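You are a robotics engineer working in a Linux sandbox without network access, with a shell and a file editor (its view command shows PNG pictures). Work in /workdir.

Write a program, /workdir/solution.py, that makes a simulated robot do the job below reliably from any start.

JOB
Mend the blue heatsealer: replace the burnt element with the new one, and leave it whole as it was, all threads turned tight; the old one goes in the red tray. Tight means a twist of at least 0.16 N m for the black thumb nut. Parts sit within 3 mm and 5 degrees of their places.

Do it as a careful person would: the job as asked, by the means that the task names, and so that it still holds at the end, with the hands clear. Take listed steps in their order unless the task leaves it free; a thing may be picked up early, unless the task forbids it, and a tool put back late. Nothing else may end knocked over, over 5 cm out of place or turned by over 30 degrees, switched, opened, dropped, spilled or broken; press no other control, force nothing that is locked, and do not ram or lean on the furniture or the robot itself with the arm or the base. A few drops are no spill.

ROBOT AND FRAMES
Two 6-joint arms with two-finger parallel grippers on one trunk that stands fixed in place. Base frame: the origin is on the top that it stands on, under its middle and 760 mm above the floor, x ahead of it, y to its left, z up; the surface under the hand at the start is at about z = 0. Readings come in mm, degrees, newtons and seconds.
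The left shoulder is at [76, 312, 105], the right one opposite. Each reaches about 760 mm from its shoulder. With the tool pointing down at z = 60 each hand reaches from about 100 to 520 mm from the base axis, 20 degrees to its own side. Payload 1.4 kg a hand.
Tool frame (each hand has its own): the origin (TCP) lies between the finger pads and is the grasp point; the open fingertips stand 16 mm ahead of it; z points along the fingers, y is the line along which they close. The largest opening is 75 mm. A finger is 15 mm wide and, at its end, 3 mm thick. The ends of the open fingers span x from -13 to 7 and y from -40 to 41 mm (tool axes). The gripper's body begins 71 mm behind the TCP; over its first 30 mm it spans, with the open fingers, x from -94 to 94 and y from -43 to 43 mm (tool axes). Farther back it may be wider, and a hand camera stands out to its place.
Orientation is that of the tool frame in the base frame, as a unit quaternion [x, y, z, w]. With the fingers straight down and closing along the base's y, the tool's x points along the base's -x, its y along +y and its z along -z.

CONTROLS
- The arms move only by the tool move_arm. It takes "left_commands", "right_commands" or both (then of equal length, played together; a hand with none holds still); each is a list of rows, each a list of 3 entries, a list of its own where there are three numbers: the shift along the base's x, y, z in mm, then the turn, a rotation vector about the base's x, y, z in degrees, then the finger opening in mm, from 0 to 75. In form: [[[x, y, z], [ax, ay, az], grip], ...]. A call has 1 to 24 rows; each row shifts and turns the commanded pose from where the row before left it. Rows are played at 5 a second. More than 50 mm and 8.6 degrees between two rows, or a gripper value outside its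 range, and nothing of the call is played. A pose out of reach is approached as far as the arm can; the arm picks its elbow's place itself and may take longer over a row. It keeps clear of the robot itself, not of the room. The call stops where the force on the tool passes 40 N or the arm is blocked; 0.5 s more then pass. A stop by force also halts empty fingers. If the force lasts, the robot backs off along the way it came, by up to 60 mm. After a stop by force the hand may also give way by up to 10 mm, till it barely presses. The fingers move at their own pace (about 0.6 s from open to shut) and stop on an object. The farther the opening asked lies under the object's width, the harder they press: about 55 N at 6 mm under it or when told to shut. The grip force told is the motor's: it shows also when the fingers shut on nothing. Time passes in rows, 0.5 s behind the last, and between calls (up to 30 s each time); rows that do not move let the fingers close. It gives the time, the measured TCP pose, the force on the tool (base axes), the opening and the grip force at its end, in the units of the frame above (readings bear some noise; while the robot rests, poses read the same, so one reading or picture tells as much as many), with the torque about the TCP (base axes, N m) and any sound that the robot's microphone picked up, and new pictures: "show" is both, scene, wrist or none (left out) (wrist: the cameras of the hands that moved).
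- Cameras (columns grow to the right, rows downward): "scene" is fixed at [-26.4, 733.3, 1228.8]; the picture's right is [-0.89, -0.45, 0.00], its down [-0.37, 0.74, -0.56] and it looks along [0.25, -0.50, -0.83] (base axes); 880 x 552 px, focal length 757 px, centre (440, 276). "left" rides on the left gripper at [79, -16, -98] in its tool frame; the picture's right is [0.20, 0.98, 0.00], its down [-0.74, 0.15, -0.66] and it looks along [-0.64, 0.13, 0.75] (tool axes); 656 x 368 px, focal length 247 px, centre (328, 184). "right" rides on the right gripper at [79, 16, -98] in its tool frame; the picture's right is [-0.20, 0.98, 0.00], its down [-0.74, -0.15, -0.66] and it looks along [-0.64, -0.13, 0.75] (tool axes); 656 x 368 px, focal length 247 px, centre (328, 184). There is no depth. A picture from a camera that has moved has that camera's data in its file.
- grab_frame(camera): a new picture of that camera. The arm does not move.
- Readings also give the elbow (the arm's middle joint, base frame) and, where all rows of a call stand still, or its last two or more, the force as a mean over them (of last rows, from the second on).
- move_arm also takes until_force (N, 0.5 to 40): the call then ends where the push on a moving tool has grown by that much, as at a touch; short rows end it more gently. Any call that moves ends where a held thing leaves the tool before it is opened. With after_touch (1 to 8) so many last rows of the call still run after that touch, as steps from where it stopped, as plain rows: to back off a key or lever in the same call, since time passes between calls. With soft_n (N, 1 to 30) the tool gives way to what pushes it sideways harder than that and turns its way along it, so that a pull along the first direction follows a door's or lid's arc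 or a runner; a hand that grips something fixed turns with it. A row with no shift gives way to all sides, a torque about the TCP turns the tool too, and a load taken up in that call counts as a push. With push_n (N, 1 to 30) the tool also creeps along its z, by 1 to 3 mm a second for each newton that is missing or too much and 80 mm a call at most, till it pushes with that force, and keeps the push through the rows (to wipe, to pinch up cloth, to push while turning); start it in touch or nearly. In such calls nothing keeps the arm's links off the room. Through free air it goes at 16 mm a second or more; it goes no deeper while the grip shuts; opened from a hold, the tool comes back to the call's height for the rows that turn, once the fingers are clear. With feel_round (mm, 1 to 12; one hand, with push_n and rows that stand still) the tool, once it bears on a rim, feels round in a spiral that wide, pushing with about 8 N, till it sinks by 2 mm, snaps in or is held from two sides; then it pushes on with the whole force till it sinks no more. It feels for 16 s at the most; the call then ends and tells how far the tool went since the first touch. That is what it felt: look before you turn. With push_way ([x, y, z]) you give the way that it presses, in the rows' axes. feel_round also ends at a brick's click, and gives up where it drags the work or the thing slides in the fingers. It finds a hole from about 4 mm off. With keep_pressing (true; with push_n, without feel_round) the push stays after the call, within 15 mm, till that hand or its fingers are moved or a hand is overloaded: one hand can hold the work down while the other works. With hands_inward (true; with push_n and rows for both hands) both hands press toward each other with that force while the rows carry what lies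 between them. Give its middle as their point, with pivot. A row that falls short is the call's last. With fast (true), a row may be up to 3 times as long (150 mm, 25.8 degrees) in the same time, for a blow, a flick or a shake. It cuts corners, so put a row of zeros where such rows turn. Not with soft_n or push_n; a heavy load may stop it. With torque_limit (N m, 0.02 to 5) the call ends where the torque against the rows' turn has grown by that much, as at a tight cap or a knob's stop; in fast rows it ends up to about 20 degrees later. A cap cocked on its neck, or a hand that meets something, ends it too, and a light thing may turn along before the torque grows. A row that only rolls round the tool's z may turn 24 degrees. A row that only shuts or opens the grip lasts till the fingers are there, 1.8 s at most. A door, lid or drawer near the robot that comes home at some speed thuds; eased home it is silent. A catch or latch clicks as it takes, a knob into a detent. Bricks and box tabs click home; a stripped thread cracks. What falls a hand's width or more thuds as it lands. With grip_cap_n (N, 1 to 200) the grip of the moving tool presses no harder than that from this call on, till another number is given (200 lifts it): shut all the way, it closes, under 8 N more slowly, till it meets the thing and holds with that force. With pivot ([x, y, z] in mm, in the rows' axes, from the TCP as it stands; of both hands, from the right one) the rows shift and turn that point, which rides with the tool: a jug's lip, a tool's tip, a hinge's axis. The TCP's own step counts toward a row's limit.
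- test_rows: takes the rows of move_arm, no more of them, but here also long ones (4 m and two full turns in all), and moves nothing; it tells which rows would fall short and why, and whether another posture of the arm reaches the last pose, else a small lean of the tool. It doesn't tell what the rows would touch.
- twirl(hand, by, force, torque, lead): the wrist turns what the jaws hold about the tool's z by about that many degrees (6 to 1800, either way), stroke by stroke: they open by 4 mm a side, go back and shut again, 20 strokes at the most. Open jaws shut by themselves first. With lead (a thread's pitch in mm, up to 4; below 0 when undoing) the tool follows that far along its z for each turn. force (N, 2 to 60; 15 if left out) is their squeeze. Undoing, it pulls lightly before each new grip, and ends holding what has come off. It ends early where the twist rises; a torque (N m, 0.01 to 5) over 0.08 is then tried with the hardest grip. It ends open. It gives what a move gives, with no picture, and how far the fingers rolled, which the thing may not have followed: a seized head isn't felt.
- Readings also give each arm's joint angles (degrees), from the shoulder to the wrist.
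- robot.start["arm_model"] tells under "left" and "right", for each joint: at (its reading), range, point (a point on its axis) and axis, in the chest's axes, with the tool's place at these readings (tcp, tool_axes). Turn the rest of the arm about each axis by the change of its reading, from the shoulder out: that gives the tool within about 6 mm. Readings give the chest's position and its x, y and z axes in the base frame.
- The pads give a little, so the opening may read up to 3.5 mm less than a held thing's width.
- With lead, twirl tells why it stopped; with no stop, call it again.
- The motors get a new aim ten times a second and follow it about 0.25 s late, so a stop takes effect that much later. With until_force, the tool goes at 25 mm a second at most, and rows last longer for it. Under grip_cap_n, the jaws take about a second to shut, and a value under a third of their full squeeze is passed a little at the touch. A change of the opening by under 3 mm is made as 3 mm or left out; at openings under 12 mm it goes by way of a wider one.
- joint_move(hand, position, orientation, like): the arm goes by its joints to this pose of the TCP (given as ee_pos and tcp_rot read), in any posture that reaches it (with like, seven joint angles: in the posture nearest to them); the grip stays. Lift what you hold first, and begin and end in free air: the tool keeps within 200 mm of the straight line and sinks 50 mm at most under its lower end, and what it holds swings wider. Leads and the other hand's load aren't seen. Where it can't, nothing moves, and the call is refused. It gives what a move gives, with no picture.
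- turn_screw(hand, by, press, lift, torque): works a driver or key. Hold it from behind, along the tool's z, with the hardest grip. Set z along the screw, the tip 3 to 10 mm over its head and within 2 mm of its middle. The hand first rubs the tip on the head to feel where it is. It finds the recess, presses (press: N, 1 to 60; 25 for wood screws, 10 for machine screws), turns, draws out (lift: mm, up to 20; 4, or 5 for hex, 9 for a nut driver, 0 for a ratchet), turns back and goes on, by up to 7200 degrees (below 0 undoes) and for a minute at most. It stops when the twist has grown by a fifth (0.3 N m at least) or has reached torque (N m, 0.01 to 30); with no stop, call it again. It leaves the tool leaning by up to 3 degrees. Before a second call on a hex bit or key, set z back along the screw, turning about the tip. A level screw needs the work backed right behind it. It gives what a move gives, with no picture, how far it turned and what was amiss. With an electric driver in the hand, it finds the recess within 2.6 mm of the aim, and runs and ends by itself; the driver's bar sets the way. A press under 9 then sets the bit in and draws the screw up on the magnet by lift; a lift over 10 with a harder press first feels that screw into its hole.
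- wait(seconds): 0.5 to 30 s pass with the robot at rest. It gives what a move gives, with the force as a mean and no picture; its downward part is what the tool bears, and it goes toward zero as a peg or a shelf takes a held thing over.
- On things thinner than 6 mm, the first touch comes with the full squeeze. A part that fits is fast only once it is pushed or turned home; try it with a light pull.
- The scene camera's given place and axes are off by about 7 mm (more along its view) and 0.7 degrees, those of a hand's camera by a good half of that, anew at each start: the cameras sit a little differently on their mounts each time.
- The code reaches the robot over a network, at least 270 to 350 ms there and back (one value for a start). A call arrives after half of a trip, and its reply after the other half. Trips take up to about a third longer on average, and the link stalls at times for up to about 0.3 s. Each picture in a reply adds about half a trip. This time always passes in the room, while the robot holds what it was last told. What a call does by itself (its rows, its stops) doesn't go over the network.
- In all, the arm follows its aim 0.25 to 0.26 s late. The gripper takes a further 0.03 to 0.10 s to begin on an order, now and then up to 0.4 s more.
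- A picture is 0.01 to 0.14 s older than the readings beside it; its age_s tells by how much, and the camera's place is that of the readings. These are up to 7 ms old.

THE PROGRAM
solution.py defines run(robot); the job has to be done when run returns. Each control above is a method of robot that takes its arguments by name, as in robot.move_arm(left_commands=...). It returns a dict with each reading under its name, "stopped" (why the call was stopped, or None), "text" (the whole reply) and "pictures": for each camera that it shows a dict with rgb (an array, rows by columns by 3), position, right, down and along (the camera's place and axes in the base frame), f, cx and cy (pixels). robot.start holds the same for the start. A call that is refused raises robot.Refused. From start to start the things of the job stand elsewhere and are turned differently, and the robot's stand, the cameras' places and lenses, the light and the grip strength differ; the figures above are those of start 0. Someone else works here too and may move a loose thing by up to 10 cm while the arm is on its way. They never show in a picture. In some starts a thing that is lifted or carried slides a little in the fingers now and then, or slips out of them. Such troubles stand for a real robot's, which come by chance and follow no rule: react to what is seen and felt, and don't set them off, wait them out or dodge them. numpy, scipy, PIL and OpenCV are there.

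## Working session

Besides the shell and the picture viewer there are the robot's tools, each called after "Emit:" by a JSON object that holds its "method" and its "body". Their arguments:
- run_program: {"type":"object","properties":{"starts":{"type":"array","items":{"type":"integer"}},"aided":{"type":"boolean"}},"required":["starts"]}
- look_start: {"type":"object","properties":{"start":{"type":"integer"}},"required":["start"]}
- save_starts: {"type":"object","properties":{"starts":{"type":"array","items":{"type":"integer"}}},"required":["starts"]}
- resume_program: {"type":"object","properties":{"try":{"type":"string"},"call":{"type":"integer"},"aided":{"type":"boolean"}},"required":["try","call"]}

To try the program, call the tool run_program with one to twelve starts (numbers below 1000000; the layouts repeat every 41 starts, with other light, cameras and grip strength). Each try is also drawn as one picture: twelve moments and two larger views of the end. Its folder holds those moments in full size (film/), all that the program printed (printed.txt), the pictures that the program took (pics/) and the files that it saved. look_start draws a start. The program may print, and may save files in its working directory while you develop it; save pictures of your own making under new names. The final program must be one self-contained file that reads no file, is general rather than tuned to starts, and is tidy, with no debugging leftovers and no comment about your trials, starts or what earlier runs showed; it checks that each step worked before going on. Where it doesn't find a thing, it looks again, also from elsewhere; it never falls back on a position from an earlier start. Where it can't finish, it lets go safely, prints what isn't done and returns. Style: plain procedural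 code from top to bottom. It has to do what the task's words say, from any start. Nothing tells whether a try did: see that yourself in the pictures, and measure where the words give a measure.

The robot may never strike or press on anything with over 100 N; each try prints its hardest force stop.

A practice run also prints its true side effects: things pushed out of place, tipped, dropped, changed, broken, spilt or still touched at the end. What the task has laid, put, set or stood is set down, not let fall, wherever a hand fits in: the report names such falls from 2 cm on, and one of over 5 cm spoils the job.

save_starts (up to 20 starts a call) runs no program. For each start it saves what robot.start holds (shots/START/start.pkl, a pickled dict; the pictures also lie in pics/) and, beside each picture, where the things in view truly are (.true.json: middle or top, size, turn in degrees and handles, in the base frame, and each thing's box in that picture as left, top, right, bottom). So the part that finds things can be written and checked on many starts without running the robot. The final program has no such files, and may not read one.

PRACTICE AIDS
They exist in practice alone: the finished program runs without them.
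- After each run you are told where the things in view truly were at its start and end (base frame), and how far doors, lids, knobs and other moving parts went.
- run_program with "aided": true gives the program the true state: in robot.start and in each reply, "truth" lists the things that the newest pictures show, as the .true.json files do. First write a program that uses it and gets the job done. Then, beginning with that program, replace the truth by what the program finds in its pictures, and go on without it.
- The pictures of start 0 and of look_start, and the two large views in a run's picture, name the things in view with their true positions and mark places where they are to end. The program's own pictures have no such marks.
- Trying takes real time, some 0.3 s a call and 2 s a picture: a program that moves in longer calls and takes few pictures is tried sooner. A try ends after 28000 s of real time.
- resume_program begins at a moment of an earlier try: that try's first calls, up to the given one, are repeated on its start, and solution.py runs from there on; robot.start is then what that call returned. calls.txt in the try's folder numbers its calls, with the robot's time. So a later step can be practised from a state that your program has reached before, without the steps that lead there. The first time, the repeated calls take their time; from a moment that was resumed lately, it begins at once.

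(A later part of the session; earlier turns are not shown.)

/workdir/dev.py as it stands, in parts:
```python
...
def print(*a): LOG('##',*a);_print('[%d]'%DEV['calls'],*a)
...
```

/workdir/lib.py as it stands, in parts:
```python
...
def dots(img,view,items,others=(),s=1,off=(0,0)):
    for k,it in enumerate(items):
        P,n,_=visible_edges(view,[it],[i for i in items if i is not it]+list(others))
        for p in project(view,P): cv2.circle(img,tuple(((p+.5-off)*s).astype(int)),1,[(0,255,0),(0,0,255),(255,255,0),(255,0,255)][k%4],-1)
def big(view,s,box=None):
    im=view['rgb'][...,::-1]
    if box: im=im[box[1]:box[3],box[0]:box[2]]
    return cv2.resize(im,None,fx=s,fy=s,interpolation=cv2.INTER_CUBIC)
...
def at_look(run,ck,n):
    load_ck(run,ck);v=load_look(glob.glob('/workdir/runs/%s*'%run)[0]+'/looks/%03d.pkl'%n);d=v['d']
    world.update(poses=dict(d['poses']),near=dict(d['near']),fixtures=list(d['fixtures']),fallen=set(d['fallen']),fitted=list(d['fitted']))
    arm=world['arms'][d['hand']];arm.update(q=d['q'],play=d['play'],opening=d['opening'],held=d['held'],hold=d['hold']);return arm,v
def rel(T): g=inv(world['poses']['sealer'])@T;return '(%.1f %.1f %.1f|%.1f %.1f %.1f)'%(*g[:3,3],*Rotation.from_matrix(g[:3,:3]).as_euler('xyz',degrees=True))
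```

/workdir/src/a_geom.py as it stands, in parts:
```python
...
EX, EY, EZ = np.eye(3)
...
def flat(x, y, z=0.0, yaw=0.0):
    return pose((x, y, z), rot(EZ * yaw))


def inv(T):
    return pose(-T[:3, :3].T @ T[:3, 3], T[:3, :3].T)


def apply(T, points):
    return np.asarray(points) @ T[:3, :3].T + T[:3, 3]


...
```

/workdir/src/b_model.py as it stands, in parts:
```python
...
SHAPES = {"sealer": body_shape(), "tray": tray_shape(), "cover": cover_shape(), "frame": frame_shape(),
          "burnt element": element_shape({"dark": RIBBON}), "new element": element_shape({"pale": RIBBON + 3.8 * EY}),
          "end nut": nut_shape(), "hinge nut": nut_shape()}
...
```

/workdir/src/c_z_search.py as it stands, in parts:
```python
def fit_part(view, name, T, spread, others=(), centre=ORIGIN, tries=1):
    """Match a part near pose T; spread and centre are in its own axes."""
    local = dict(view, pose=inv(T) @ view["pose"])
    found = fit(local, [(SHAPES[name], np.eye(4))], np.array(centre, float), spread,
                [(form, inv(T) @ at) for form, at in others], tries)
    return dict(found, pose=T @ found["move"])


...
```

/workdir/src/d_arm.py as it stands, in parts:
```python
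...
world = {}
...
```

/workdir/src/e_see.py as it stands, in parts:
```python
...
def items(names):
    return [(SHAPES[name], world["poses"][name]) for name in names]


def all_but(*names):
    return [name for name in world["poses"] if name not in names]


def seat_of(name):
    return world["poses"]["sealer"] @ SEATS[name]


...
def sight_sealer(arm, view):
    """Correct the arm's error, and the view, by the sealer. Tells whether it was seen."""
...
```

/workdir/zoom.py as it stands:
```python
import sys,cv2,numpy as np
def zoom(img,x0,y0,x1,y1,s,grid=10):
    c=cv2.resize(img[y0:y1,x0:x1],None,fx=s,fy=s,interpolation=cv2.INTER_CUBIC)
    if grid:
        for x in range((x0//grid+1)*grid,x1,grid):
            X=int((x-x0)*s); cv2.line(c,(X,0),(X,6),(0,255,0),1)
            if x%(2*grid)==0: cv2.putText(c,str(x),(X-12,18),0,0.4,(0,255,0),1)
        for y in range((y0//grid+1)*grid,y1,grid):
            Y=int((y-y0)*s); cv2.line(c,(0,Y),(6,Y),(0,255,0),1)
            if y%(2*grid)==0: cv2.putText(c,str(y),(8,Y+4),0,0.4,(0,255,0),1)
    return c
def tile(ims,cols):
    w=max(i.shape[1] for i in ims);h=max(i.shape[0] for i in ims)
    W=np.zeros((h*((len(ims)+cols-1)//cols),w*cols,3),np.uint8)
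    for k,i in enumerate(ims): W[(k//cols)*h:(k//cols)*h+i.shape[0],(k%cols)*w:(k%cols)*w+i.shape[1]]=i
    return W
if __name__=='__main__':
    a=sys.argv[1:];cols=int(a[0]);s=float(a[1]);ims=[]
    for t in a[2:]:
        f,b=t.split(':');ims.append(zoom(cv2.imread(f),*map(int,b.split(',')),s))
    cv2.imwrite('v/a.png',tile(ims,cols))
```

```bash
cd /workdir && cat > t20.py <<'E'
from lib import *
arm,v=at_look('024_start14',6,51);S=world['poses']['sealer'];nm='new element'
sight_sealer(arm,v)
pads=apply(inv(arm['hold']),12*EZ);oth=items(all_but(nm))
for T in (world['poses'][nm],seat_of(nm)@flat(0.3,0.3)):
  for sp,tr in (([6,.6,4,.8,.05,.4],3),([6,.6,4,.8,.05,.4],0),([6,2,4,3,2,2],0),([6,2,4,3,2,2],3),([1,1,.01,1,1,1],1)):
    g=fit_part(v,nm,T,sp,oth,pads,tr);print(rel(T),sp,tr,rel(g['pose']),'%.2f %.2f'%(g['share'],g['score']),g['count'],np.sqrt(np.diag(g['cov'])))
b=(240,20,360,170);s=5.5;ims=[]
for T in (world['poses'][nm],g['pose']):
    im=big(v,s,b).copy();dots(im,v,[(SHAPES[nm],T)],s=s,off=b[:2]);ims.append(im)
cv2.imwrite('v/a.png',tile(ims,2))
E
python t20.py
```

```text
(-0.5 0.5 61.8|-0.0 0.1 0.0) [6, 0.6, 4, 0.8, 0.05, 0.4] 3 (-0.4 0.5 62.3|-0.0 0.1 -0.1) 0.77 0.72 68 [0.52 0.31 0.88 0.74 0.05 0.16]
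(-0.5 0.5 61.8|-0.0 0.1 0.0) [6, 0.6, 4, 0.8, 0.05, 0.4] 0 (-0.4 0.5 62.3|-0.0 0.1 -0.1) 0.77 0.72 68 [0.52 0.31 0.88 0.74 0.05 0.16]
(-0.5 0.5 61.8|-0.0 0.1 0.0) [6, 2, 4, 3, 2, 2] 0 (0.8 -0.5 59.5|0.2 0.3 -0.2) 0.83 0.79 79 [0.57 0.47 1.29 1.85 1.02 0.38]
(-0.5 0.5 61.8|-0.0 0.1 0.0) [6, 2, 4, 3, 2, 2] 3 (0.8 -0.5 59.5|0.2 0.3 -0.2) 0.85 0.80 80 [0.58 0.47 1.29 1.84 1.02 0.38]
(-0.5 0.5 61.8|-0.0 0.1 0.0) [1, 1, 0.01, 1, 1, 1] 1 (-0.3 0.3 61.8|0.0 0.2 0.1) 0.81 0.77 73 [0.36 0.13 0.01 0.91 0.59 0.23]
(0.3 0.3 60.0|0.0 0.0 0.0) [6, 0.6, 4, 0.8, 0.05, 0.4] 3 (0.6 -0.1 60.5|0.1 0.0 -0.0) 0.85 0.80 77 [0.53 0.3  0.9  0.75 0.05 0.16]
(0.3 0.3 60.0|0.0 0.0 0.0) [6, 0.6, 4, 0.8, 0.05, 0.4] 0 (0.6 -0.1 60.5|0.1 0.0 -0.0) 0.84 0.79 76 [0.53 0.3  0.9  0.75 0.05 0.16]
(0.3 0.3 60.0|0.0 0.0 0.0) [6, 2, 4, 3, 2, 2] 0 (0.9 -0.7 59.0|-0.0 0.5 -0.3) 0.82 0.78 78 [0.56 0.45 1.23 1.8  0.99 0.36]
(0.3 0.3 60.0|0.0 0.0 0.0) [6, 2, 4, 3, 2, 2] 3 (0.9 -0.7 59.0|-0.0 0.5 -0.3) 0.82 0.78 78 [0.56 0.45 1.23 1.81 0.99 0.37]
(0.3 0.3 60.0|0.0 0.0 0.0) [1, 1, 0.01, 1, 1, 1] 1 (0.7 -0.4 59.8|0.1 0.2 -0.2) 0.87 0.82 81 [0.35 0.13 0.01 0.89 0.59 0.24]
```

View /workdir/v/a.png

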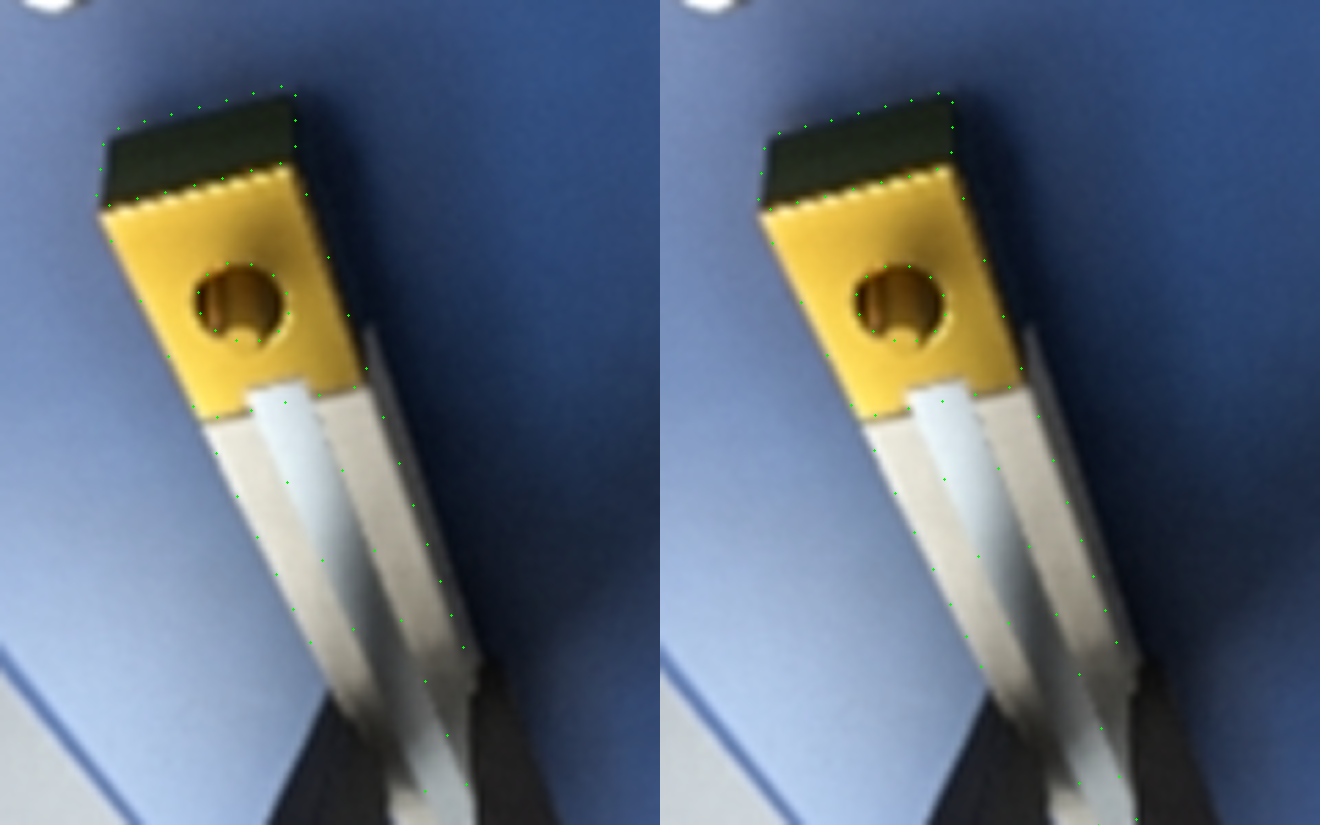

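```bash
cd /workdir && ls && wc -l src/*.py && cat src/a_geom.py src/b_model.py
```

```text
V.pkl
armfit.py
armfit2.py
ba0.py
ba1.py
ba2.pkl
ba2.py
base0.py
build.sh
dev.py
e1.py
e2.py
e3.py
e4.py
ed.py
el.pkl
eng0.py
exp1.py
exp2.py
exp3.py
fing.pkl
fingers_fit.py
geo0.py
joints.txt
kin.py
lib.py
log.txt
main.py
mont.py
o0
o1
obs.pkl
pics
runs
shots
solution.py
src
src_old1
st.sh
start0
t1.py
t10.py
t11.py
t12.py
t13.py
t14.py
t15.py
t16.py
t17.py
t18.py
t19.py
t2.py
t20.py
t3.py
t4.py
t5.py
t6.py
t7.py
t8.py
t9.py
tt.py
v
vd.py
vl.py
vz.py
zoom.py
   83 src/a_geom.py
  143 src/b_model.py
  232 src/c_vision.py
  102 src/c_z_search.py
  237 src/d_arm.py
  164 src/e_plan.py
  193 src/e_see.py
  267 src/f_handle.py
  129 src/g_nut.py
  177 src/h_job.py
 1727 total
"""Mend the blue heatsealer: swap its burnt element for the new one.

The hand cameras are matched against edge models of the sealer and its parts. That gives the
parts' poses and, from the sealer, the gap between each arm's readings and its true pose.
Lengths are in mm and angles in degrees. A pose is a 4 x 4 matrix in the base frame. A twist is
a shift and a rotation vector about a given point.
"""
from itertools import product

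import cv2
import numpy as np
from scipy.spatial.distance import cdist
from scipy.spatial.transform import Rotation

EX, EY, EZ = np.eye(3)
ORIGIN = np.zeros(3)


class Trouble(Exception):
    """A step did not work."""


# ---------------------------------------------------------------- geometry

def rot(vector):
    return cv2.Rodrigues(np.radians(np.asarray(vector, float)))[0]


def rotvec(R):
    return Rotation.from_matrix(R).as_rotvec(degrees=True)


def pose(place=ORIGIN, R=np.eye(3)):
    T = np.eye(4)
    T[:3, :3], T[:3, 3] = R, place
    return T


def flat(x, y, z=0.0, yaw=0.0):
    return pose((x, y, z), rot(EZ * yaw))


def inv(T):
    return pose(-T[:3, :3].T @ T[:3, 3], T[:3, :3].T)


def apply(T, points):
    return np.asarray(points) @ T[:3, :3].T + T[:3, 3]


def unit(v):
    return v / np.maximum(np.linalg.norm(v, axis=-1, keepdims=True), 1e-9)


def twist(x, centre):
    R = rot(x[3:])
    return pose(centre + x[:3] - R @ centre, R)


def gap(A, B):
    """The twist about B's origin that takes pose B to pose A."""
    return np.r_[A[:3, 3] - B[:3, 3], rotvec(A[:3, :3] @ B[:3, :3].T)]


def raised(T, height):
    return pose(EZ * height) @ T


def level(T):
    return flat(*T[:3, 3], yaw_of(T))


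def yaw_of(T):
    return np.degrees(np.arctan2(T[1, 0], T[0, 0]))


def tilt_of(T):
    return np.degrees(np.arccos(np.clip(T[2, 2], -1, 1)))


def wrap(angle, period=360.0):
    return (angle + period / 2) % period - period / 2

# ---------------------------------------------------------------- shapes
# An edge sample is a row: point, tangent, the normals of its two faces, radius of its rounding.
# A solid hides edges: a box or an upright cylinder, given by its lowest and highest corner.
# Marks are points of a known tint. A part's origin is in the middle of its underside.

def line(a, b, n1, n2, radius=0.0, step=4.0):
    a, b = np.array(a, float), np.array(b, float)
    count = max(3, int(np.linalg.norm(b - a) / step))
    along = (np.arange(count)[:, None] + 0.5) / count
    return np.c_[a + (b - a) * along, np.tile(np.r_[unit(b - a), n1, n2, radius], (count, 1))]


def ring(centre, radius, count, facing=EZ, outward=1):
    angle = np.arange(count) * 2 * np.pi / count
    out = np.c_[np.cos(angle), np.sin(angle), 0 * angle]
    return np.c_[centre + radius * out, np.cross(EZ, out), np.tile(facing, (count, 1)), outward * out, 0 * angle]


def rectangle(x, y, z, facing=EZ, outward=1):
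    return np.concatenate([np.r_[line((-x, s * y, z), (x, s * y, z), facing, outward * s * EY),
                                 line((s * x, -y, z), (s * x, y, z), facing, outward * s * EX, step=1.5)]
                           for s in (-1, 1)])


def shaft(x, radius, low, high):
    return np.concatenate([line((x, 0, low), (x, 0, high), a * EX, b * EY, radius, 1.5)
                           for a in (-1, 1) for b in (-1, 1)])


def grid(xs, ys, zs):
    return np.stack(np.meshgrid(xs, ys, zs), -1).reshape(-1, 3).astype(float)


def box(x, y, low, high, x0=0.0, y0=0.0):
    return "box", np.array([x0 - x, y0 - y, low]), np.array([x0 + x, y0 + y, high])


def cylinder(radius, low, high, x0=0.0):
    return ("cylinder",) + box(radius, radius, low, high, x0)[1:]


def shape(edges, solids, marks):
    low, high = np.min([s[1] for s in solids], 0), np.max([s[2] for s in solids], 0)
    return {"edges": np.concatenate(edges), "solids": solids, "marks": marks, "low": low, "high": high,
            "skin": grid(*[np.linspace(a, b, 2 + int((b - a) / 14)) for a, b in zip(low, high)])}


STUD_X, PIN_X, DECK, TRAY_FLOOR, REST_TOP = 114.0, 90.0, 60.0, 4.0, 14.0


def body_shape():
    """x runs toward the hinge and y toward the label; the origin is on the table under the element."""
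    r = 5.6
    x0, x1, y, low, high = -132.9 + r, 195.5 - r, 40.1 - r, 4.4 + r, DECK - r
    edges = [line((x0, -y, high), (x0, y, high), EZ, -EX, r, 3), line((x0, -y, low), (x0, y, low), -EZ, -EX, r),
             line((x1, -y, low), (x1, y, low), -EZ, EX, r)]
    solids = [box(162, 38.3, 6, 58.3, 31), box(158, 34.5, 50, DECK, 31), box(20, 30, DECK, 100, 172)]
    for s in (-1, 1):
        stud, pin = s * STUD_X, s * PIN_X
        edges += [line((x0, s * y, high), (140, s * y, high), EZ, s * EY, r),
                  line((x0, s * y, low), (x1, s * y, low), -EZ, s * EY, r, 8),
                  line((x0, s * y, low), (x0, s * y, high), -EX, s * EY, r, 3),
                  line((x1, s * y, low), (x1, s * y, high), EX, s * EY, r, 5),
                  ring((stud, 0, 62), 7, 20), shaft(stud, 2.45, 65, 75.5), ring((stud, 0, 77.5), 1.5, 8),
                  shaft(pin, 1.9, 60.5, 69.5)]
        solids.append(cylinder(2.3, DECK, 77.5, stud))
    label, socket, dial = pose((44.1, 40.3, 30.8), rot(-90 * EX)), pose((-133.1, 0, 27.3), rot(-90 * EY)), \
        pose((-78, 40, 30.8), rot(-90 * EX))
    for T, rows in ((label, rectangle(47.2, 15.4, 0)), (socket, rectangle(9.9, 13.4, 0)),
                    (dial, np.r_[ring((0, 0, 11.5), 11, 20), shaft(0, 11, 3, 10)])):
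        if T is not dial:
            rows[:, 9:12] = EZ
        edges.append(np.c_[apply(T, rows[:, :3]), (rows[:, 3:12].reshape(-1, 3) @ T[:3, :3].T).reshape(-1, 9), rows[:, 12]])
    return shape(edges, solids, {"blue": np.r_[grid(range(-125, 151, 25), (-33, 33), [DECK]), grid([-132], (-28, 28), (15, 45))]})


def frame_shape():
    edges, solids = [rectangle(100, 10.1, 3, outward=-1)], []
    for s in (-1, 1):
        edges += [line((s * 127, -24, 3), (s * 127, 24, 3), EZ, s * EX, step=2.5),
                  line((-70, s * 24, 11.7), (70, s * 24, 11.7), EZ, s * EY),
                  line((-70, s * 21.9, 11.7), (70, s * 21.9, 11.7), EZ, -s * EY, step=8),
                  ring((s * STUD_X, 0, 3), 3.1, 12, outward=-1)]
        for e in (-1, 1):
            edges += [line((e * 70, s * 24, 3), (e * 127, s * 24, 3), EZ, s * EY),
                      line((e * 69.7, s * 24, 3), (e * 69.7, s * 24, 11.7), e * EX, s * EY, step=2)]
        solids += [box(70, 1.1, 0, 11.7, 0, s * 22.9), box(127, 6.95, 0, 3, 0, s * 17.05),
                   box(13.5, 24, 0, 3, s * 113.5)]
    return shape(edges, solids, {"plain": grid(range(-120, 121, 30), (-16, 16), [3])})


def cover_shape():
    edges = [rectangle(84, 8.6, 10)]
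    for s in (-1, 1):
        edges += [line((-84, s * 19.9, 2), (84, s * 19.9, 2), EZ, s * EY)]
        edges += [line((e * 84, s * 8.6, 2), (e * 84, s * 19.9, 2), EZ, e * EX, step=2) for e in (-1, 1)]
    return shape(edges, [box(84, 8.6, 0, 10), box(84, 19.9, 0, 2)], {"warm": grid(range(-78, 79, 26), (-14, 0, 14), [2])})


def element_shape(marks):
    edges = [rectangle(97.8, 5.9, 7.4), rectangle(97.8, 5.9, 0, -EZ)]
    for s in (-1, 1):
        edges += [ring((s * PIN_X, 0, 7.4), 2.75, 12, outward=-1), ring((s * PIN_X, 0, 0), 2.75, 12, -EZ, -1),
                  line((s * 82.3, -5.9, 7.4), (s * 82.3, 5.9, 7.4), EZ, EZ, step=2),
                  line((-80, s * 2, 7.7), (80, s * 2, 7.7), EZ, EZ, step=8)]
        edges += [line((s * 97.8, e * 5.9, 0), (s * 97.8, e * 5.9, 7.4), s * EX, e * EY, step=2) for e in (-1, 1)]
    return shape(edges, [box(97.8, 5.9, 0, 7.4)], dict(marks, warm=grid((-95, -85, 85, 95), (-3, 3), [7.4])))


def nut_shape():
    edges = [ring((0, 0, 16), 12.25, 32), ring((0, 0, 5.3), 12.25, 32, -EZ), shaft(0, 12.4, 6, 15),
             ring((0, 0, 16), 2.55, 12, outward=-1), ring((0, 0, 0), 2.55, 12, -EZ, -1)]
    return shape(edges, [cylinder(12.25, 5.3, 16), cylinder(7.5, 0, 5.3)], {"plain": grid((-6, 0, 6), (-6, 0, 6), [11])})


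def tray_shape():
    solids = [box(123, 40.5, 1, TRAY_FLOOR)]
    for s in (-1, 1):
        solids += [box(124, 1, 3, 21, 0, s * 40.5), box(1, 41.5, 3, 21, s * 123)]
    return shape([rectangle(124, 41.5, 21)], solids, {"red": grid(range(-115, 116, 23), (-34, 34), [20])})


TRAY_HULL = np.r_[grid((-125, 125), (-35, 35), (3, 21)), grid((-118, 118), (-42.5, 42.5), (3, 21))]
RIBBON = grid(range(-70, 71, 20), [0], [7.4])
SHAPES = {"sealer": body_shape(), "tray": tray_shape(), "cover": cover_shape(), "frame": frame_shape(),
          "burnt element": element_shape({"dark": RIBBON}), "new element": element_shape({"pale": RIBBON + 3.8 * EY}),
          "end nut": nut_shape(), "hinge nut": nut_shape()}
SEATS = {"burnt element": flat(0, 0, DECK), "new element": flat(0, 0, DECK), "cover": flat(0, 0, DECK),
         "frame": flat(0, 0, DECK + 2), "end nut": flat(-STUD_X, 0, DECK + 5), "hinge nut": flat(STUD_X, 0, DECK + 5)}
NUTS = ("end nut", "hinge nut")
# Where a part is gripped: its width there, and the grasp point's height and place along it.
GRIPS = {"frame": (48, 18.5, -50), "cover": (17, 20, -45), "burnt element": (12, 18.3, -45),
         "new element": (12, 18.3, -45), "end nut": (24.5, 23.5, 0), "hinge nut": (24.5, 23.5, 0)}

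# The outlines of the right hand's shut fingers as its camera sees them, and that camera's mount,
# in the tool frame. The left hand is the mirror image.
FINGERS = (np.array([[4.71, -25.37, -64.17], [6.81, -23.08, -49.73], [6.56, -7.8, -12.49], [6.37, -3.14, 14.93],
                     [5.56, -0.56, 14.81], [-6.05, -0.04, 13.17], [-48.35, -2.47, -34.11]]),
           np.array([[-57.63, 2.34, -45.32], [-9.05, -0.79, 9.75], [4.55, -0.19, 16.2], [6.26, 2.29, 15.25],
                     [6.35, 7.22, -12.55], [6.31, 24.94, -54.71], [6.17, 24.97, -62.33], [-41.98, 24.05, -63.06]]))
MOUNT = pose((78.62, 16.3, -98.21), rot((-29.499, -36.235, 96.816)))
```

```bash
cd /workdir && cat src/c_vision.py src/c_z_search.py
```

```text
# ---------------------------------------------------------------- edge matching

GAMMA = 2.2


def project(view, points):
    local = (points - view["pose"][:3, 3]) @ view["pose"][:3, :3]
    return local[..., :2] / np.maximum(local[..., 2:], 1.0) * view["f"] + view["centre"]


def softness(rgb):
    """The variance of the camera's blur, from how much some more blur flattens the strongest edges."""
    grey = rgb.astype(np.float32).mean(2)
    sharp, soft = [np.hypot(*np.gradient(image)) for image in (grey, cv2.GaussianBlur(grey, (0, 0), 1.5))]
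    edges = (soft >= np.percentile(soft, 96)) & (sharp >= 0.9 * cv2.dilate(sharp, np.ones((3, 3))))
    return 1.5 ** 2 / max(float(np.median(sharp[edges] / (soft[edges] + 1e-6))) ** 2 - 1, 1.7)


def make_view(picture, camera_pose):
    """A picture with its blur evened out in linear light, and its shadows lifted."""
    rgb = picture["rgb"]
    fine, coarse = [cv2.GaussianBlur((rgb.astype(np.float32) + 8) ** GAMMA, (0, 0), size) for size in (0.6, 1.2)]
    light = np.maximum(fine + 2 * max(softness(rgb) - 0.36, 0) * (fine - coarse), fine / 3)
    return {"rgb": rgb, "image": 16 * light ** (0.5 / GAMMA), "pose": camera_pose, "f": picture["f"],
            "centre": np.array([picture["cx"], picture["cy"]]) - 0.5,
            "mask": np.zeros(rgb.shape[:2], bool), "maps": {}}


def edge_maps(view, blur):
    """Edge strength in eight directions, spread by blur pixels."""
    maps = view["maps"]
    if not maps:
        image = cv2.GaussianBlur(view["image"], (0, 0), 0.8)
        gx, gy = cv2.Sobel(image, -1, 1, 0) / 8, cv2.Sobel(image, -1, 0, 1) / 8
        xx, xy, yy = (gx * gx).sum(2), (gx * gy).sum(2), (gy * gy).sum(2)
        strength, angle = (xx + yy) / (xx + yy + 36) * ~view["mask"], 0.5 * np.arctan2(2 * xy, xx - yy)
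        maps[0] = [(strength * np.cos(angle - k * np.pi / 8) ** 8).astype(np.float32) for k in range(8)]
    if blur not in maps:
        maps[blur] = np.stack([cv2.GaussianBlur(m, (0, 0), blur) for m in maps[0]]) * np.sqrt(1 + blur ** 2 / 2)
    return maps[blur]


def outline(edges, T, eye):
    """The points and tangents of the edges of a shape at pose T, and which of them face the eye."""
    points, radius = apply(T, edges[:, :3]), edges[:, 12]
    tangents, n1, n2 = [edges[:, i:i + 3] @ T[:3, :3].T for i in (3, 6, 9)]
    sight = unit(eye - points)
    side = unit(np.cross(tangents, sight))
    side *= np.sign((side * (n1 + n2)).sum(1))[:, None]
    points = points + radius[:, None] * unit(side + sight * (radius / np.linalg.norm(eye - points, axis=1))[:, None])
    a, b = (n1 * unit(eye - points)).sum(1), (n2 * unit(eye - points)).sum(1)
    return points, tangents, np.where(radius > 0, a * b < 0, np.maximum(a, b) > 0.2)


def hidden(points, eye, items):
    behind = np.zeros(len(points), bool)
    for form, T in items:
        start = apply(inv(T), eye)
        ray = apply(inv(T), points) - start + 1e-9
        length = np.linalg.norm(ray, axis=1)
        for kind, low, high in form["solids"]:
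            a, b = (low - start) / ray, (high - start) / ray
            enter, leave = np.minimum(a, b).max(1), np.maximum(a, b).min(1)
            if kind == "cylinder":
                off, square = start[:2] - (low + high)[:2] / 2, (ray[:, :2] ** 2).sum(1)
                middle = -ray[:, :2] @ off / square
                half = np.sqrt(np.maximum(middle ** 2 - (off @ off - (high[0] - low[0]) ** 2 / 4) / square, 0))
                enter, leave = np.maximum(enter, middle - half), np.minimum(leave, middle + half)
            behind |= (np.minimum(leave, 1) - np.maximum(enter, 0)) * length > 0.5
    return behind


def in_picture(view, points):
    u = project(view, points)
    height, width = view["mask"].shape
    inside = (u > 3).all(-1) & (u < (width - 4, height - 4)).all(-1)
    inside &= (points - view["pose"][:3, 3]) @ view["pose"][:3, 2] > 15
    inside[inside] = ~view["mask"][u[inside][:, 1].astype(int), u[inside][:, 0].astype(int)]
    return inside


def fair_shares(slants):
    """Weights by which the few edges across a long thing count as much as the many along it."""
    lengthwise = np.abs(slants) > 0.95
    shares = 1 / np.maximum(np.where(lengthwise, lengthwise.sum(), (~lengthwise).sum()), 20)
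    return shares / shares.sum()


def visible_edges(view, items, others=()):
    """Points of the items' edges that the view should show, their normals in the picture and their weights."""
    eye = view["pose"][:3, 3]
    points, tangents, seen = map(np.concatenate, zip(*[outline(form["edges"], T, eye) for form, T in items]))
    seen &= in_picture(view, points)
    seen[seen] = ~hidden(points[seen], eye, list(items) + list(others))
    apart = np.unique(project(view, points[seen]) // 2 @ (1, 1000), return_index=True)[1]
    points, tangents = points[seen][apart], tangents[seen][apart]
    along = unit(project(view, points + 0.1 * tangents) - project(view, points))
    return points, np.c_[along[:, 1], -along[:, 0]], fair_shares(tangents @ items[0][1][:3, 0])


def pixel_rates(view, points, centre):
    """How the points move in the picture under a twist about centre."""
    R = view["pose"][:3, :3]
    local = (points - view["pose"][:3, 3]) @ R
    rates = np.zeros((len(points), 2, 3))
    rates[:, 0, 0] = rates[:, 1, 1] = 1 / local[:, 2]
    rates[:, :, 2] = -local[:, :2] / local[:, 2:] ** 2
    rates = view["f"] * rates @ R.T
    return np.concatenate([rates, np.radians(np.cross((points - centre)[:, None], rates))], 2)


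def rough_twist(view, points, normals, shares, centre, spread, rng):
    """Random search, from blurred to sharp, for the twist that lays the edges on the picture's."""
    way = np.round(np.arctan2(normals[:, 1], normals[:, 0]) * 8 / np.pi).astype(int) % 8
    u, rates = project(view, points).astype(np.float32), pixel_rates(view, points, centre).astype(np.float32)
    height, width = view["mask"].shape
    reach = np.sqrt(((rates * spread) ** 2).sum((1, 2)).mean())
    stiffness = np.einsum("nij,nik->jk", rates, rates) / len(points)
    trials = np.r_[np.zeros((1, 6)), rng.normal(size=(3000, 6)) * spread]
    for blur in np.repeat([b for b in (8, 5, 3, 2, 1.2, 0.8) if b <= max(reach / 3, 0.8)], 2):
        at = u + 0.5 + np.einsum("nij,mj->mni", rates, trials.astype(np.float32), optimize=True)
        x, y = np.clip(at[..., 0], 0, width - 1).astype(int), np.clip(at[..., 1], 0, height - 1).astype(int)
        score = edge_maps(view, blur)[way, y, x] @ (shares / shares.sum()) - 0.004 * ((trials / spread) ** 2).sum(1)
        best = trials[np.argsort(-score)[:60]]
        scatter = np.linalg.inv(stiffness / (blur / 2) ** 2 + np.diag(1 / (0.4 * spread) ** 2))
        trials = np.r_[best, np.repeat(best, 24, 0) + rng.multivariate_normal(np.zeros(6), scatter, 60 * 24)]
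    return best[0]


def profiles(image, u, normals, reach):
    """Differences across the edge, in linear light, at half-pixel steps along each normal."""
    steps = np.arange(-reach - 1, reach + 1.01, 0.5)
    along, total = np.c_[-normals[:, 1], normals[:, 0]], 0
    for k in (-1, 0, 1):
        at = (u[:, None] + steps[:, None] * normals[:, None] + k * along[:, None]).astype(np.float32)
        total = total + cv2.remap(image, at[..., 0], at[..., 1], cv2.INTER_LINEAR, borderMode=cv2.BORDER_REPLICATE)
    mean = total.mean(1, keepdims=True)
    light = (total / mean) ** (2 * GAMMA) * mean / (6 * GAMMA)
    return light[:, 2:] - light[:, :-2], steps[2:-2]


def nearest_peaks(slopes, steps):
    """Offset and weight of the strong, near peak in each profile."""
    a, b, c = slopes[:, :-2], slopes[:, 1:-1], slopes[:, 2:]
    peak = (b >= a) & (b > c) & (b > 4)
    pick = np.arange(len(b)), (peak * np.sqrt(np.abs(b)) * np.exp(-1.4 * (steps / steps[-1]) ** 2)).argmax(1)
    a, b, c = a[pick], b[pick], c[pick]
    offsets = steps[pick[1]] + 0.25 * np.clip((a - c) / np.minimum(a - 2 * b + c, -1e-6), -1, 1)
    return offsets, peak[pick] * b * b / (b * b + 100)


def robust_step(rates, offsets, weights, x, spread, reach):
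    step = np.zeros(len(x))
    for _ in range(4):
        weighted = rates.T * weights / (1 + ((offsets - rates @ step) / (0.22 * reach)) ** 2) ** 2
        information = weighted @ rates + np.diag(1 / spread ** 2)
        step = np.linalg.solve(information, weighted @ offsets - x / spread ** 2)
    matched = (np.abs(offsets - rates @ step) < 1) & (weights > 0.2)
    return step, np.linalg.inv(information), matched


def fit(view, items, centre, spread, others=(), tries=1):
    """Move the items as one body, by about spread at most, so that their edges match the view.

    Gives the move, its twist and covariance, and the share and count of the edge points matched.
    """
    spread, rng = np.array(spread, float), np.random.default_rng(0)
    best = {"move": np.eye(4), "twist": np.zeros(6), "cov": np.diag(spread ** 2), "share": 0.0, "count": 0, "score": -9}
    for attempt in range(tries + 1):
        x = np.zeros(6)
        for stage in ("wide", "narrow")[:2 * (attempt > 0)] + (4, 3, 3, 2, 2, 2):
            points, normals, shares = visible_edges(view, [(form, twist(x, centre) @ T) for form, T in items], others)
            if len(points) < 12:
                break
            if isinstance(stage, str):
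                some = rng.permutation(len(points))[:300]
                x = x + rough_twist(view, points[some], normals[some], shares[some], centre + x[:3],
                                    spread if stage == "wide" else spread / 3, rng)
                continue
            slopes, steps = profiles(view["image"], project(view, points), normals, stage)
            offsets, weights = nearest_peaks(np.linalg.norm(slopes, axis=2), steps)
            rates = np.einsum("ni,nij->nj", normals, pixel_rates(view, points, centre + x[:3]))
            step, cov, matched = robust_step(rates, offsets, weights, x, spread, stage)
            x = x + step
        else:
            score = (matched * np.sqrt(weights)) @ shares - 0.003 * ((x / spread) ** 2).sum()
            if score > best["score"]:
                best = {"move": twist(x, centre), "twist": x, "cov": cov, "share": matched @ shares,
                        "count": int(matched.sum()), "score": score}
    return best


def mount_pose(hand, error):
    T = MOUNT @ twist(error, ORIGIN)
    return T if hand == "right" else np.diag([1.0, -1, 1, 1]) @ T @ np.diag([-1.0, 1, 1, 1])


def finger_mask(hand, view, mount, opening):
    half = opening / 2
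    parts = (np.r_[FINGERS[0], [[-60, 0, -66], [6, -26, -72]]] - EY * half, np.r_[FINGERS[1], [[-60, 0, -66]]] + EY * half,
             np.array([[-50, -70, -62], [-50, 70, -62], [20, 70, -95], [20, -70, -95]]),
             np.array([[-10, -27, -62], [-10, 45, -62], [10, 45, -80], [10, -27, -80]]) - EY * half)
    mask = np.zeros(view["mask"].shape, np.uint8)
    for corners in parts:
        u = project(dict(view, pose=mount), corners * (1, 1 if hand == "right" else -1, 1))
        cv2.fillPoly(mask, [np.round(u).astype(np.int32)], 1)
    return cv2.dilate(mask, np.ones((7, 7), np.uint8)) > 0


def fit_mount(hand, picture, opening):
    """Find how the camera sits on the hand from the outline of the dark fingers."""
    view = make_view(picture, MOUNT)
    light = view["image"].max(2)
    light = light if hand == "right" else light[:, ::-1].copy()
    rows = np.concatenate([line(a, b, EZ, EZ, step=2) for finger, s in zip(FINGERS, (-1, 1))
                           for a, b in zip(finger[:-1] + s * EY * opening / 2, finger[1:] + s * EY * opening / 2)])
    rows = rows[project(view, rows[:, :3])[:, 1] < 295]
    spread, error = np.array([2.3, 2.3, 4.6, 0.25, 0.25, 0.25]), np.zeros(6)

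    def pixels(x, shift=0.0):
        return project(dict(view, pose=mount_pose("right", x)), rows[:, :3] + shift * rows[:, 3:6])

    for reach in (30, 24, 16, 10, 6, 4, 3, 2, 2):
        u = pixels(error)
        normals = unit(pixels(error, 0.1) - u)[:, ::-1] * (1, -1)
        offsets, weights = nearest_peaks(*profiles(light, u, normals, reach))
        rates = np.stack([((pixels(error + 0.01 * e) - u) * normals).sum(1) / 0.01 for e in np.eye(6)], 1)
        step, _, matched = robust_step(rates, offsets, weights, error, 2 * spread, reach * (1 + (reach > 5)))
        error = error + step
    return mount_pose(hand, error), matched.mean()

def fit_part(view, name, T, spread, others=(), centre=ORIGIN, tries=1):
    """Match a part near pose T; spread and centre are in its own axes."""
    local = dict(view, pose=inv(T) @ view["pose"])
    found = fit(local, [(SHAPES[name], np.eye(4))], np.array(centre, float), spread,
                [(form, inv(T) @ at) for form, at in others], tries)
    return dict(found, pose=T @ found["move"])


# ---------------------------------------------------------------- searching a picture

def tint_maps(view):
    """How well each pixel has each tint, from -1 to 1, and 0 where the picture tells nothing."""
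    maps = view["maps"]
    if "tints" not in maps:
        colour = cv2.GaussianBlur(view["rgb"].astype(np.float32) + 10, (0, 0), 0.7)
        colour /= np.median((colour / colour.mean(2, keepdims=True))[::4, ::4].reshape(-1, 3), 0)
        r, g, b = colour.transpose(2, 0, 1)
        light = colour.mean(2) / np.median(colour.mean(2)[:len(r) * 3 // 5])
        cold = (b - r) / np.maximum(r, b)
        tints = {"blue": (cold - 0.17) / 0.12, "red": np.minimum((r - g) / r - 0.33, 0.2 - (g - b) / r) / 0.08,
                 "warm": np.minimum(-cold - 0.2, (g - b) / r - 0.1) / 0.08, "plain": (0.2 - np.abs(cold)) / 0.08,
                 "dark": (0.85 - light) / 0.2, "pale": np.minimum((light - 0.85) / 0.2, (0.2 - np.abs(cold)) / 0.08)}
        maps["tints"] = {tint: np.clip(value, -1, 1) * usable_pixels(view) for tint, value in tints.items()}
    return maps["tints"]


def usable_pixels(view):
    return np.pad(~view["mask"][2:-2, 2:-2], 2)


def pixels_of(view, local):
    height, width = view["mask"].shape
    u = local[..., :2] / np.maximum(local[..., 2:], 1) * view["f"] + view["centre"] + 0.5
    return np.clip(u[..., 1], 0, height - 1).astype(int), np.clip(u[..., 0], 0, width - 1).astype(int)


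def tint_scores(view, form, guesses):
    seen_from = inv(view["pose"]) @ guesses
    turn, place = seen_from[:, :3, :3].transpose(0, 2, 1), seen_from[:, None, :3, 3]
    return np.mean([tint_maps(view)[tint][pixels_of(view, points @ turn + place)].mean(1)
                    for tint, points in form["marks"].items()], 0)


def edge_scores(view, edges, guesses, blur):
    seen_from = (inv(view["pose"]) @ guesses).astype(np.float32)
    turn, place = seen_from[:, :3, :3].transpose(0, 2, 1), seen_from[:, None, :3, 3]
    rounded = edges[:, :3] + edges[:, 12:] * unit(edges[:, 6:9] + edges[:, 9:12])
    points, tangents, n1, n2 = [v.astype(np.float32) @ turn for v in (rounded, edges[:, 3:6], edges[:, 6:9], edges[:, 9:12])]
    points += place
    a, b = (n1 * points).sum(2), (n2 * points).sum(2)
    facing = np.where(edges[:, 12] > 0, a * b < 0, np.minimum(a, b) < 0)
    along = tangents[..., :2] * points[..., 2:] - points[..., :2] * tangents[..., 2:]
    way = np.round(np.arctan2(-along[..., 0], along[..., 1]) * 8 / np.pi).astype(int) % 8
    rows, columns = pixels_of(view, points)
    strength = (np.minimum(edge_maps(view, blur)[way, rows, columns], 0.7) - 0.2) * usable_pixels(view)[rows, columns]
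    return (strength * facing).sum(1) / np.maximum(facing.sum(1), 1)


def search(view, form, guesses, slack):
    """The few poses that suit the picture best, climbing from the guesses; slack is a twist's size."""
    if len(guesses) < 200:
        return []
    rng = np.random.default_rng(0)
    edges = form["edges"][~hidden(form["edges"][:, :3] + 0.6 * EZ, 2000 * EZ, form.get("covers", ()))]
    shares = fair_shares(edges[:, 3])
    edges = edges[rng.choice(len(edges), min(len(edges), 110), replace=False, p=shares)]
    grain = np.median(np.linalg.norm(guesses[:, :3, 3] - view["pose"][:3, 3], axis=1)) / view["f"]
    coarse = min((form["high"] - form["low"])[:2].mean() / grain / 6, 6)

    def scores(poses, blur):
        return edge_scores(view, edges, poses, blur) + 0.15 * tint_scores(view, form, poses)

    blurs = [blur for blur in (5, 3, 2, 1.2) if blur <= max(coarse, 1.2)]
    best = guesses[np.argsort(-scores(guesses, blurs[0]))[:160]]
    for blur in np.repeat(blurs, 3):
        steps = rng.normal(size=(len(best), 16, 6)) * slack * blur * grain * rng.random((len(best), 16, 1))
        steps[:, 0] = 0
        moves = np.tile(np.eye(4), (len(best), 16, 1, 1))
        moves[..., :3, 3] = steps[..., :3]
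        moves[..., :3, :3] = Rotation.from_rotvec(steps[..., 3:].reshape(-1, 3), degrees=True).as_matrix().reshape(-1, 16, 3, 3)
        trials = best[:, None] @ moves
        score = scores(trials.reshape(-1, 4, 4), blur).reshape(-1, 16)
        best = trials[np.arange(len(best)), score.argmax(1)][np.argsort(-score.max(1))]
    few = []
    for T in best:
        if len(few) < 6 and all(np.linalg.norm(gap(T, other) * (1, 1, 1, 0.3, 0.3, 0.3)) > 12 for other in few):
            few.append(T)
    return few


def scatter(view, near, reach, heights, yaws=(0, 360)):
    """Level poses at the given heights, spread over the part of a disc that the view shows."""
    rng = np.random.default_rng(0)
    radius, angle = reach * np.sqrt(rng.random(200000)), rng.uniform(0, 2 * np.pi, 200000)
    places = np.c_[near[0] + radius * np.cos(angle), near[1] + radius * np.sin(angle), rng.choice(heights, 200000)]
    places = places[in_picture(dict(view, mask=view["mask"] & False), places)][:40000]
    guesses = np.tile(np.eye(4), (len(places), 1, 1))
    guesses[:, :3, :3] = Rotation.from_rotvec(np.outer(rng.uniform(*yaws, len(places)), EZ), degrees=True).as_matrix()
    guesses[:, :3, 3] = places
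    return guesses
```

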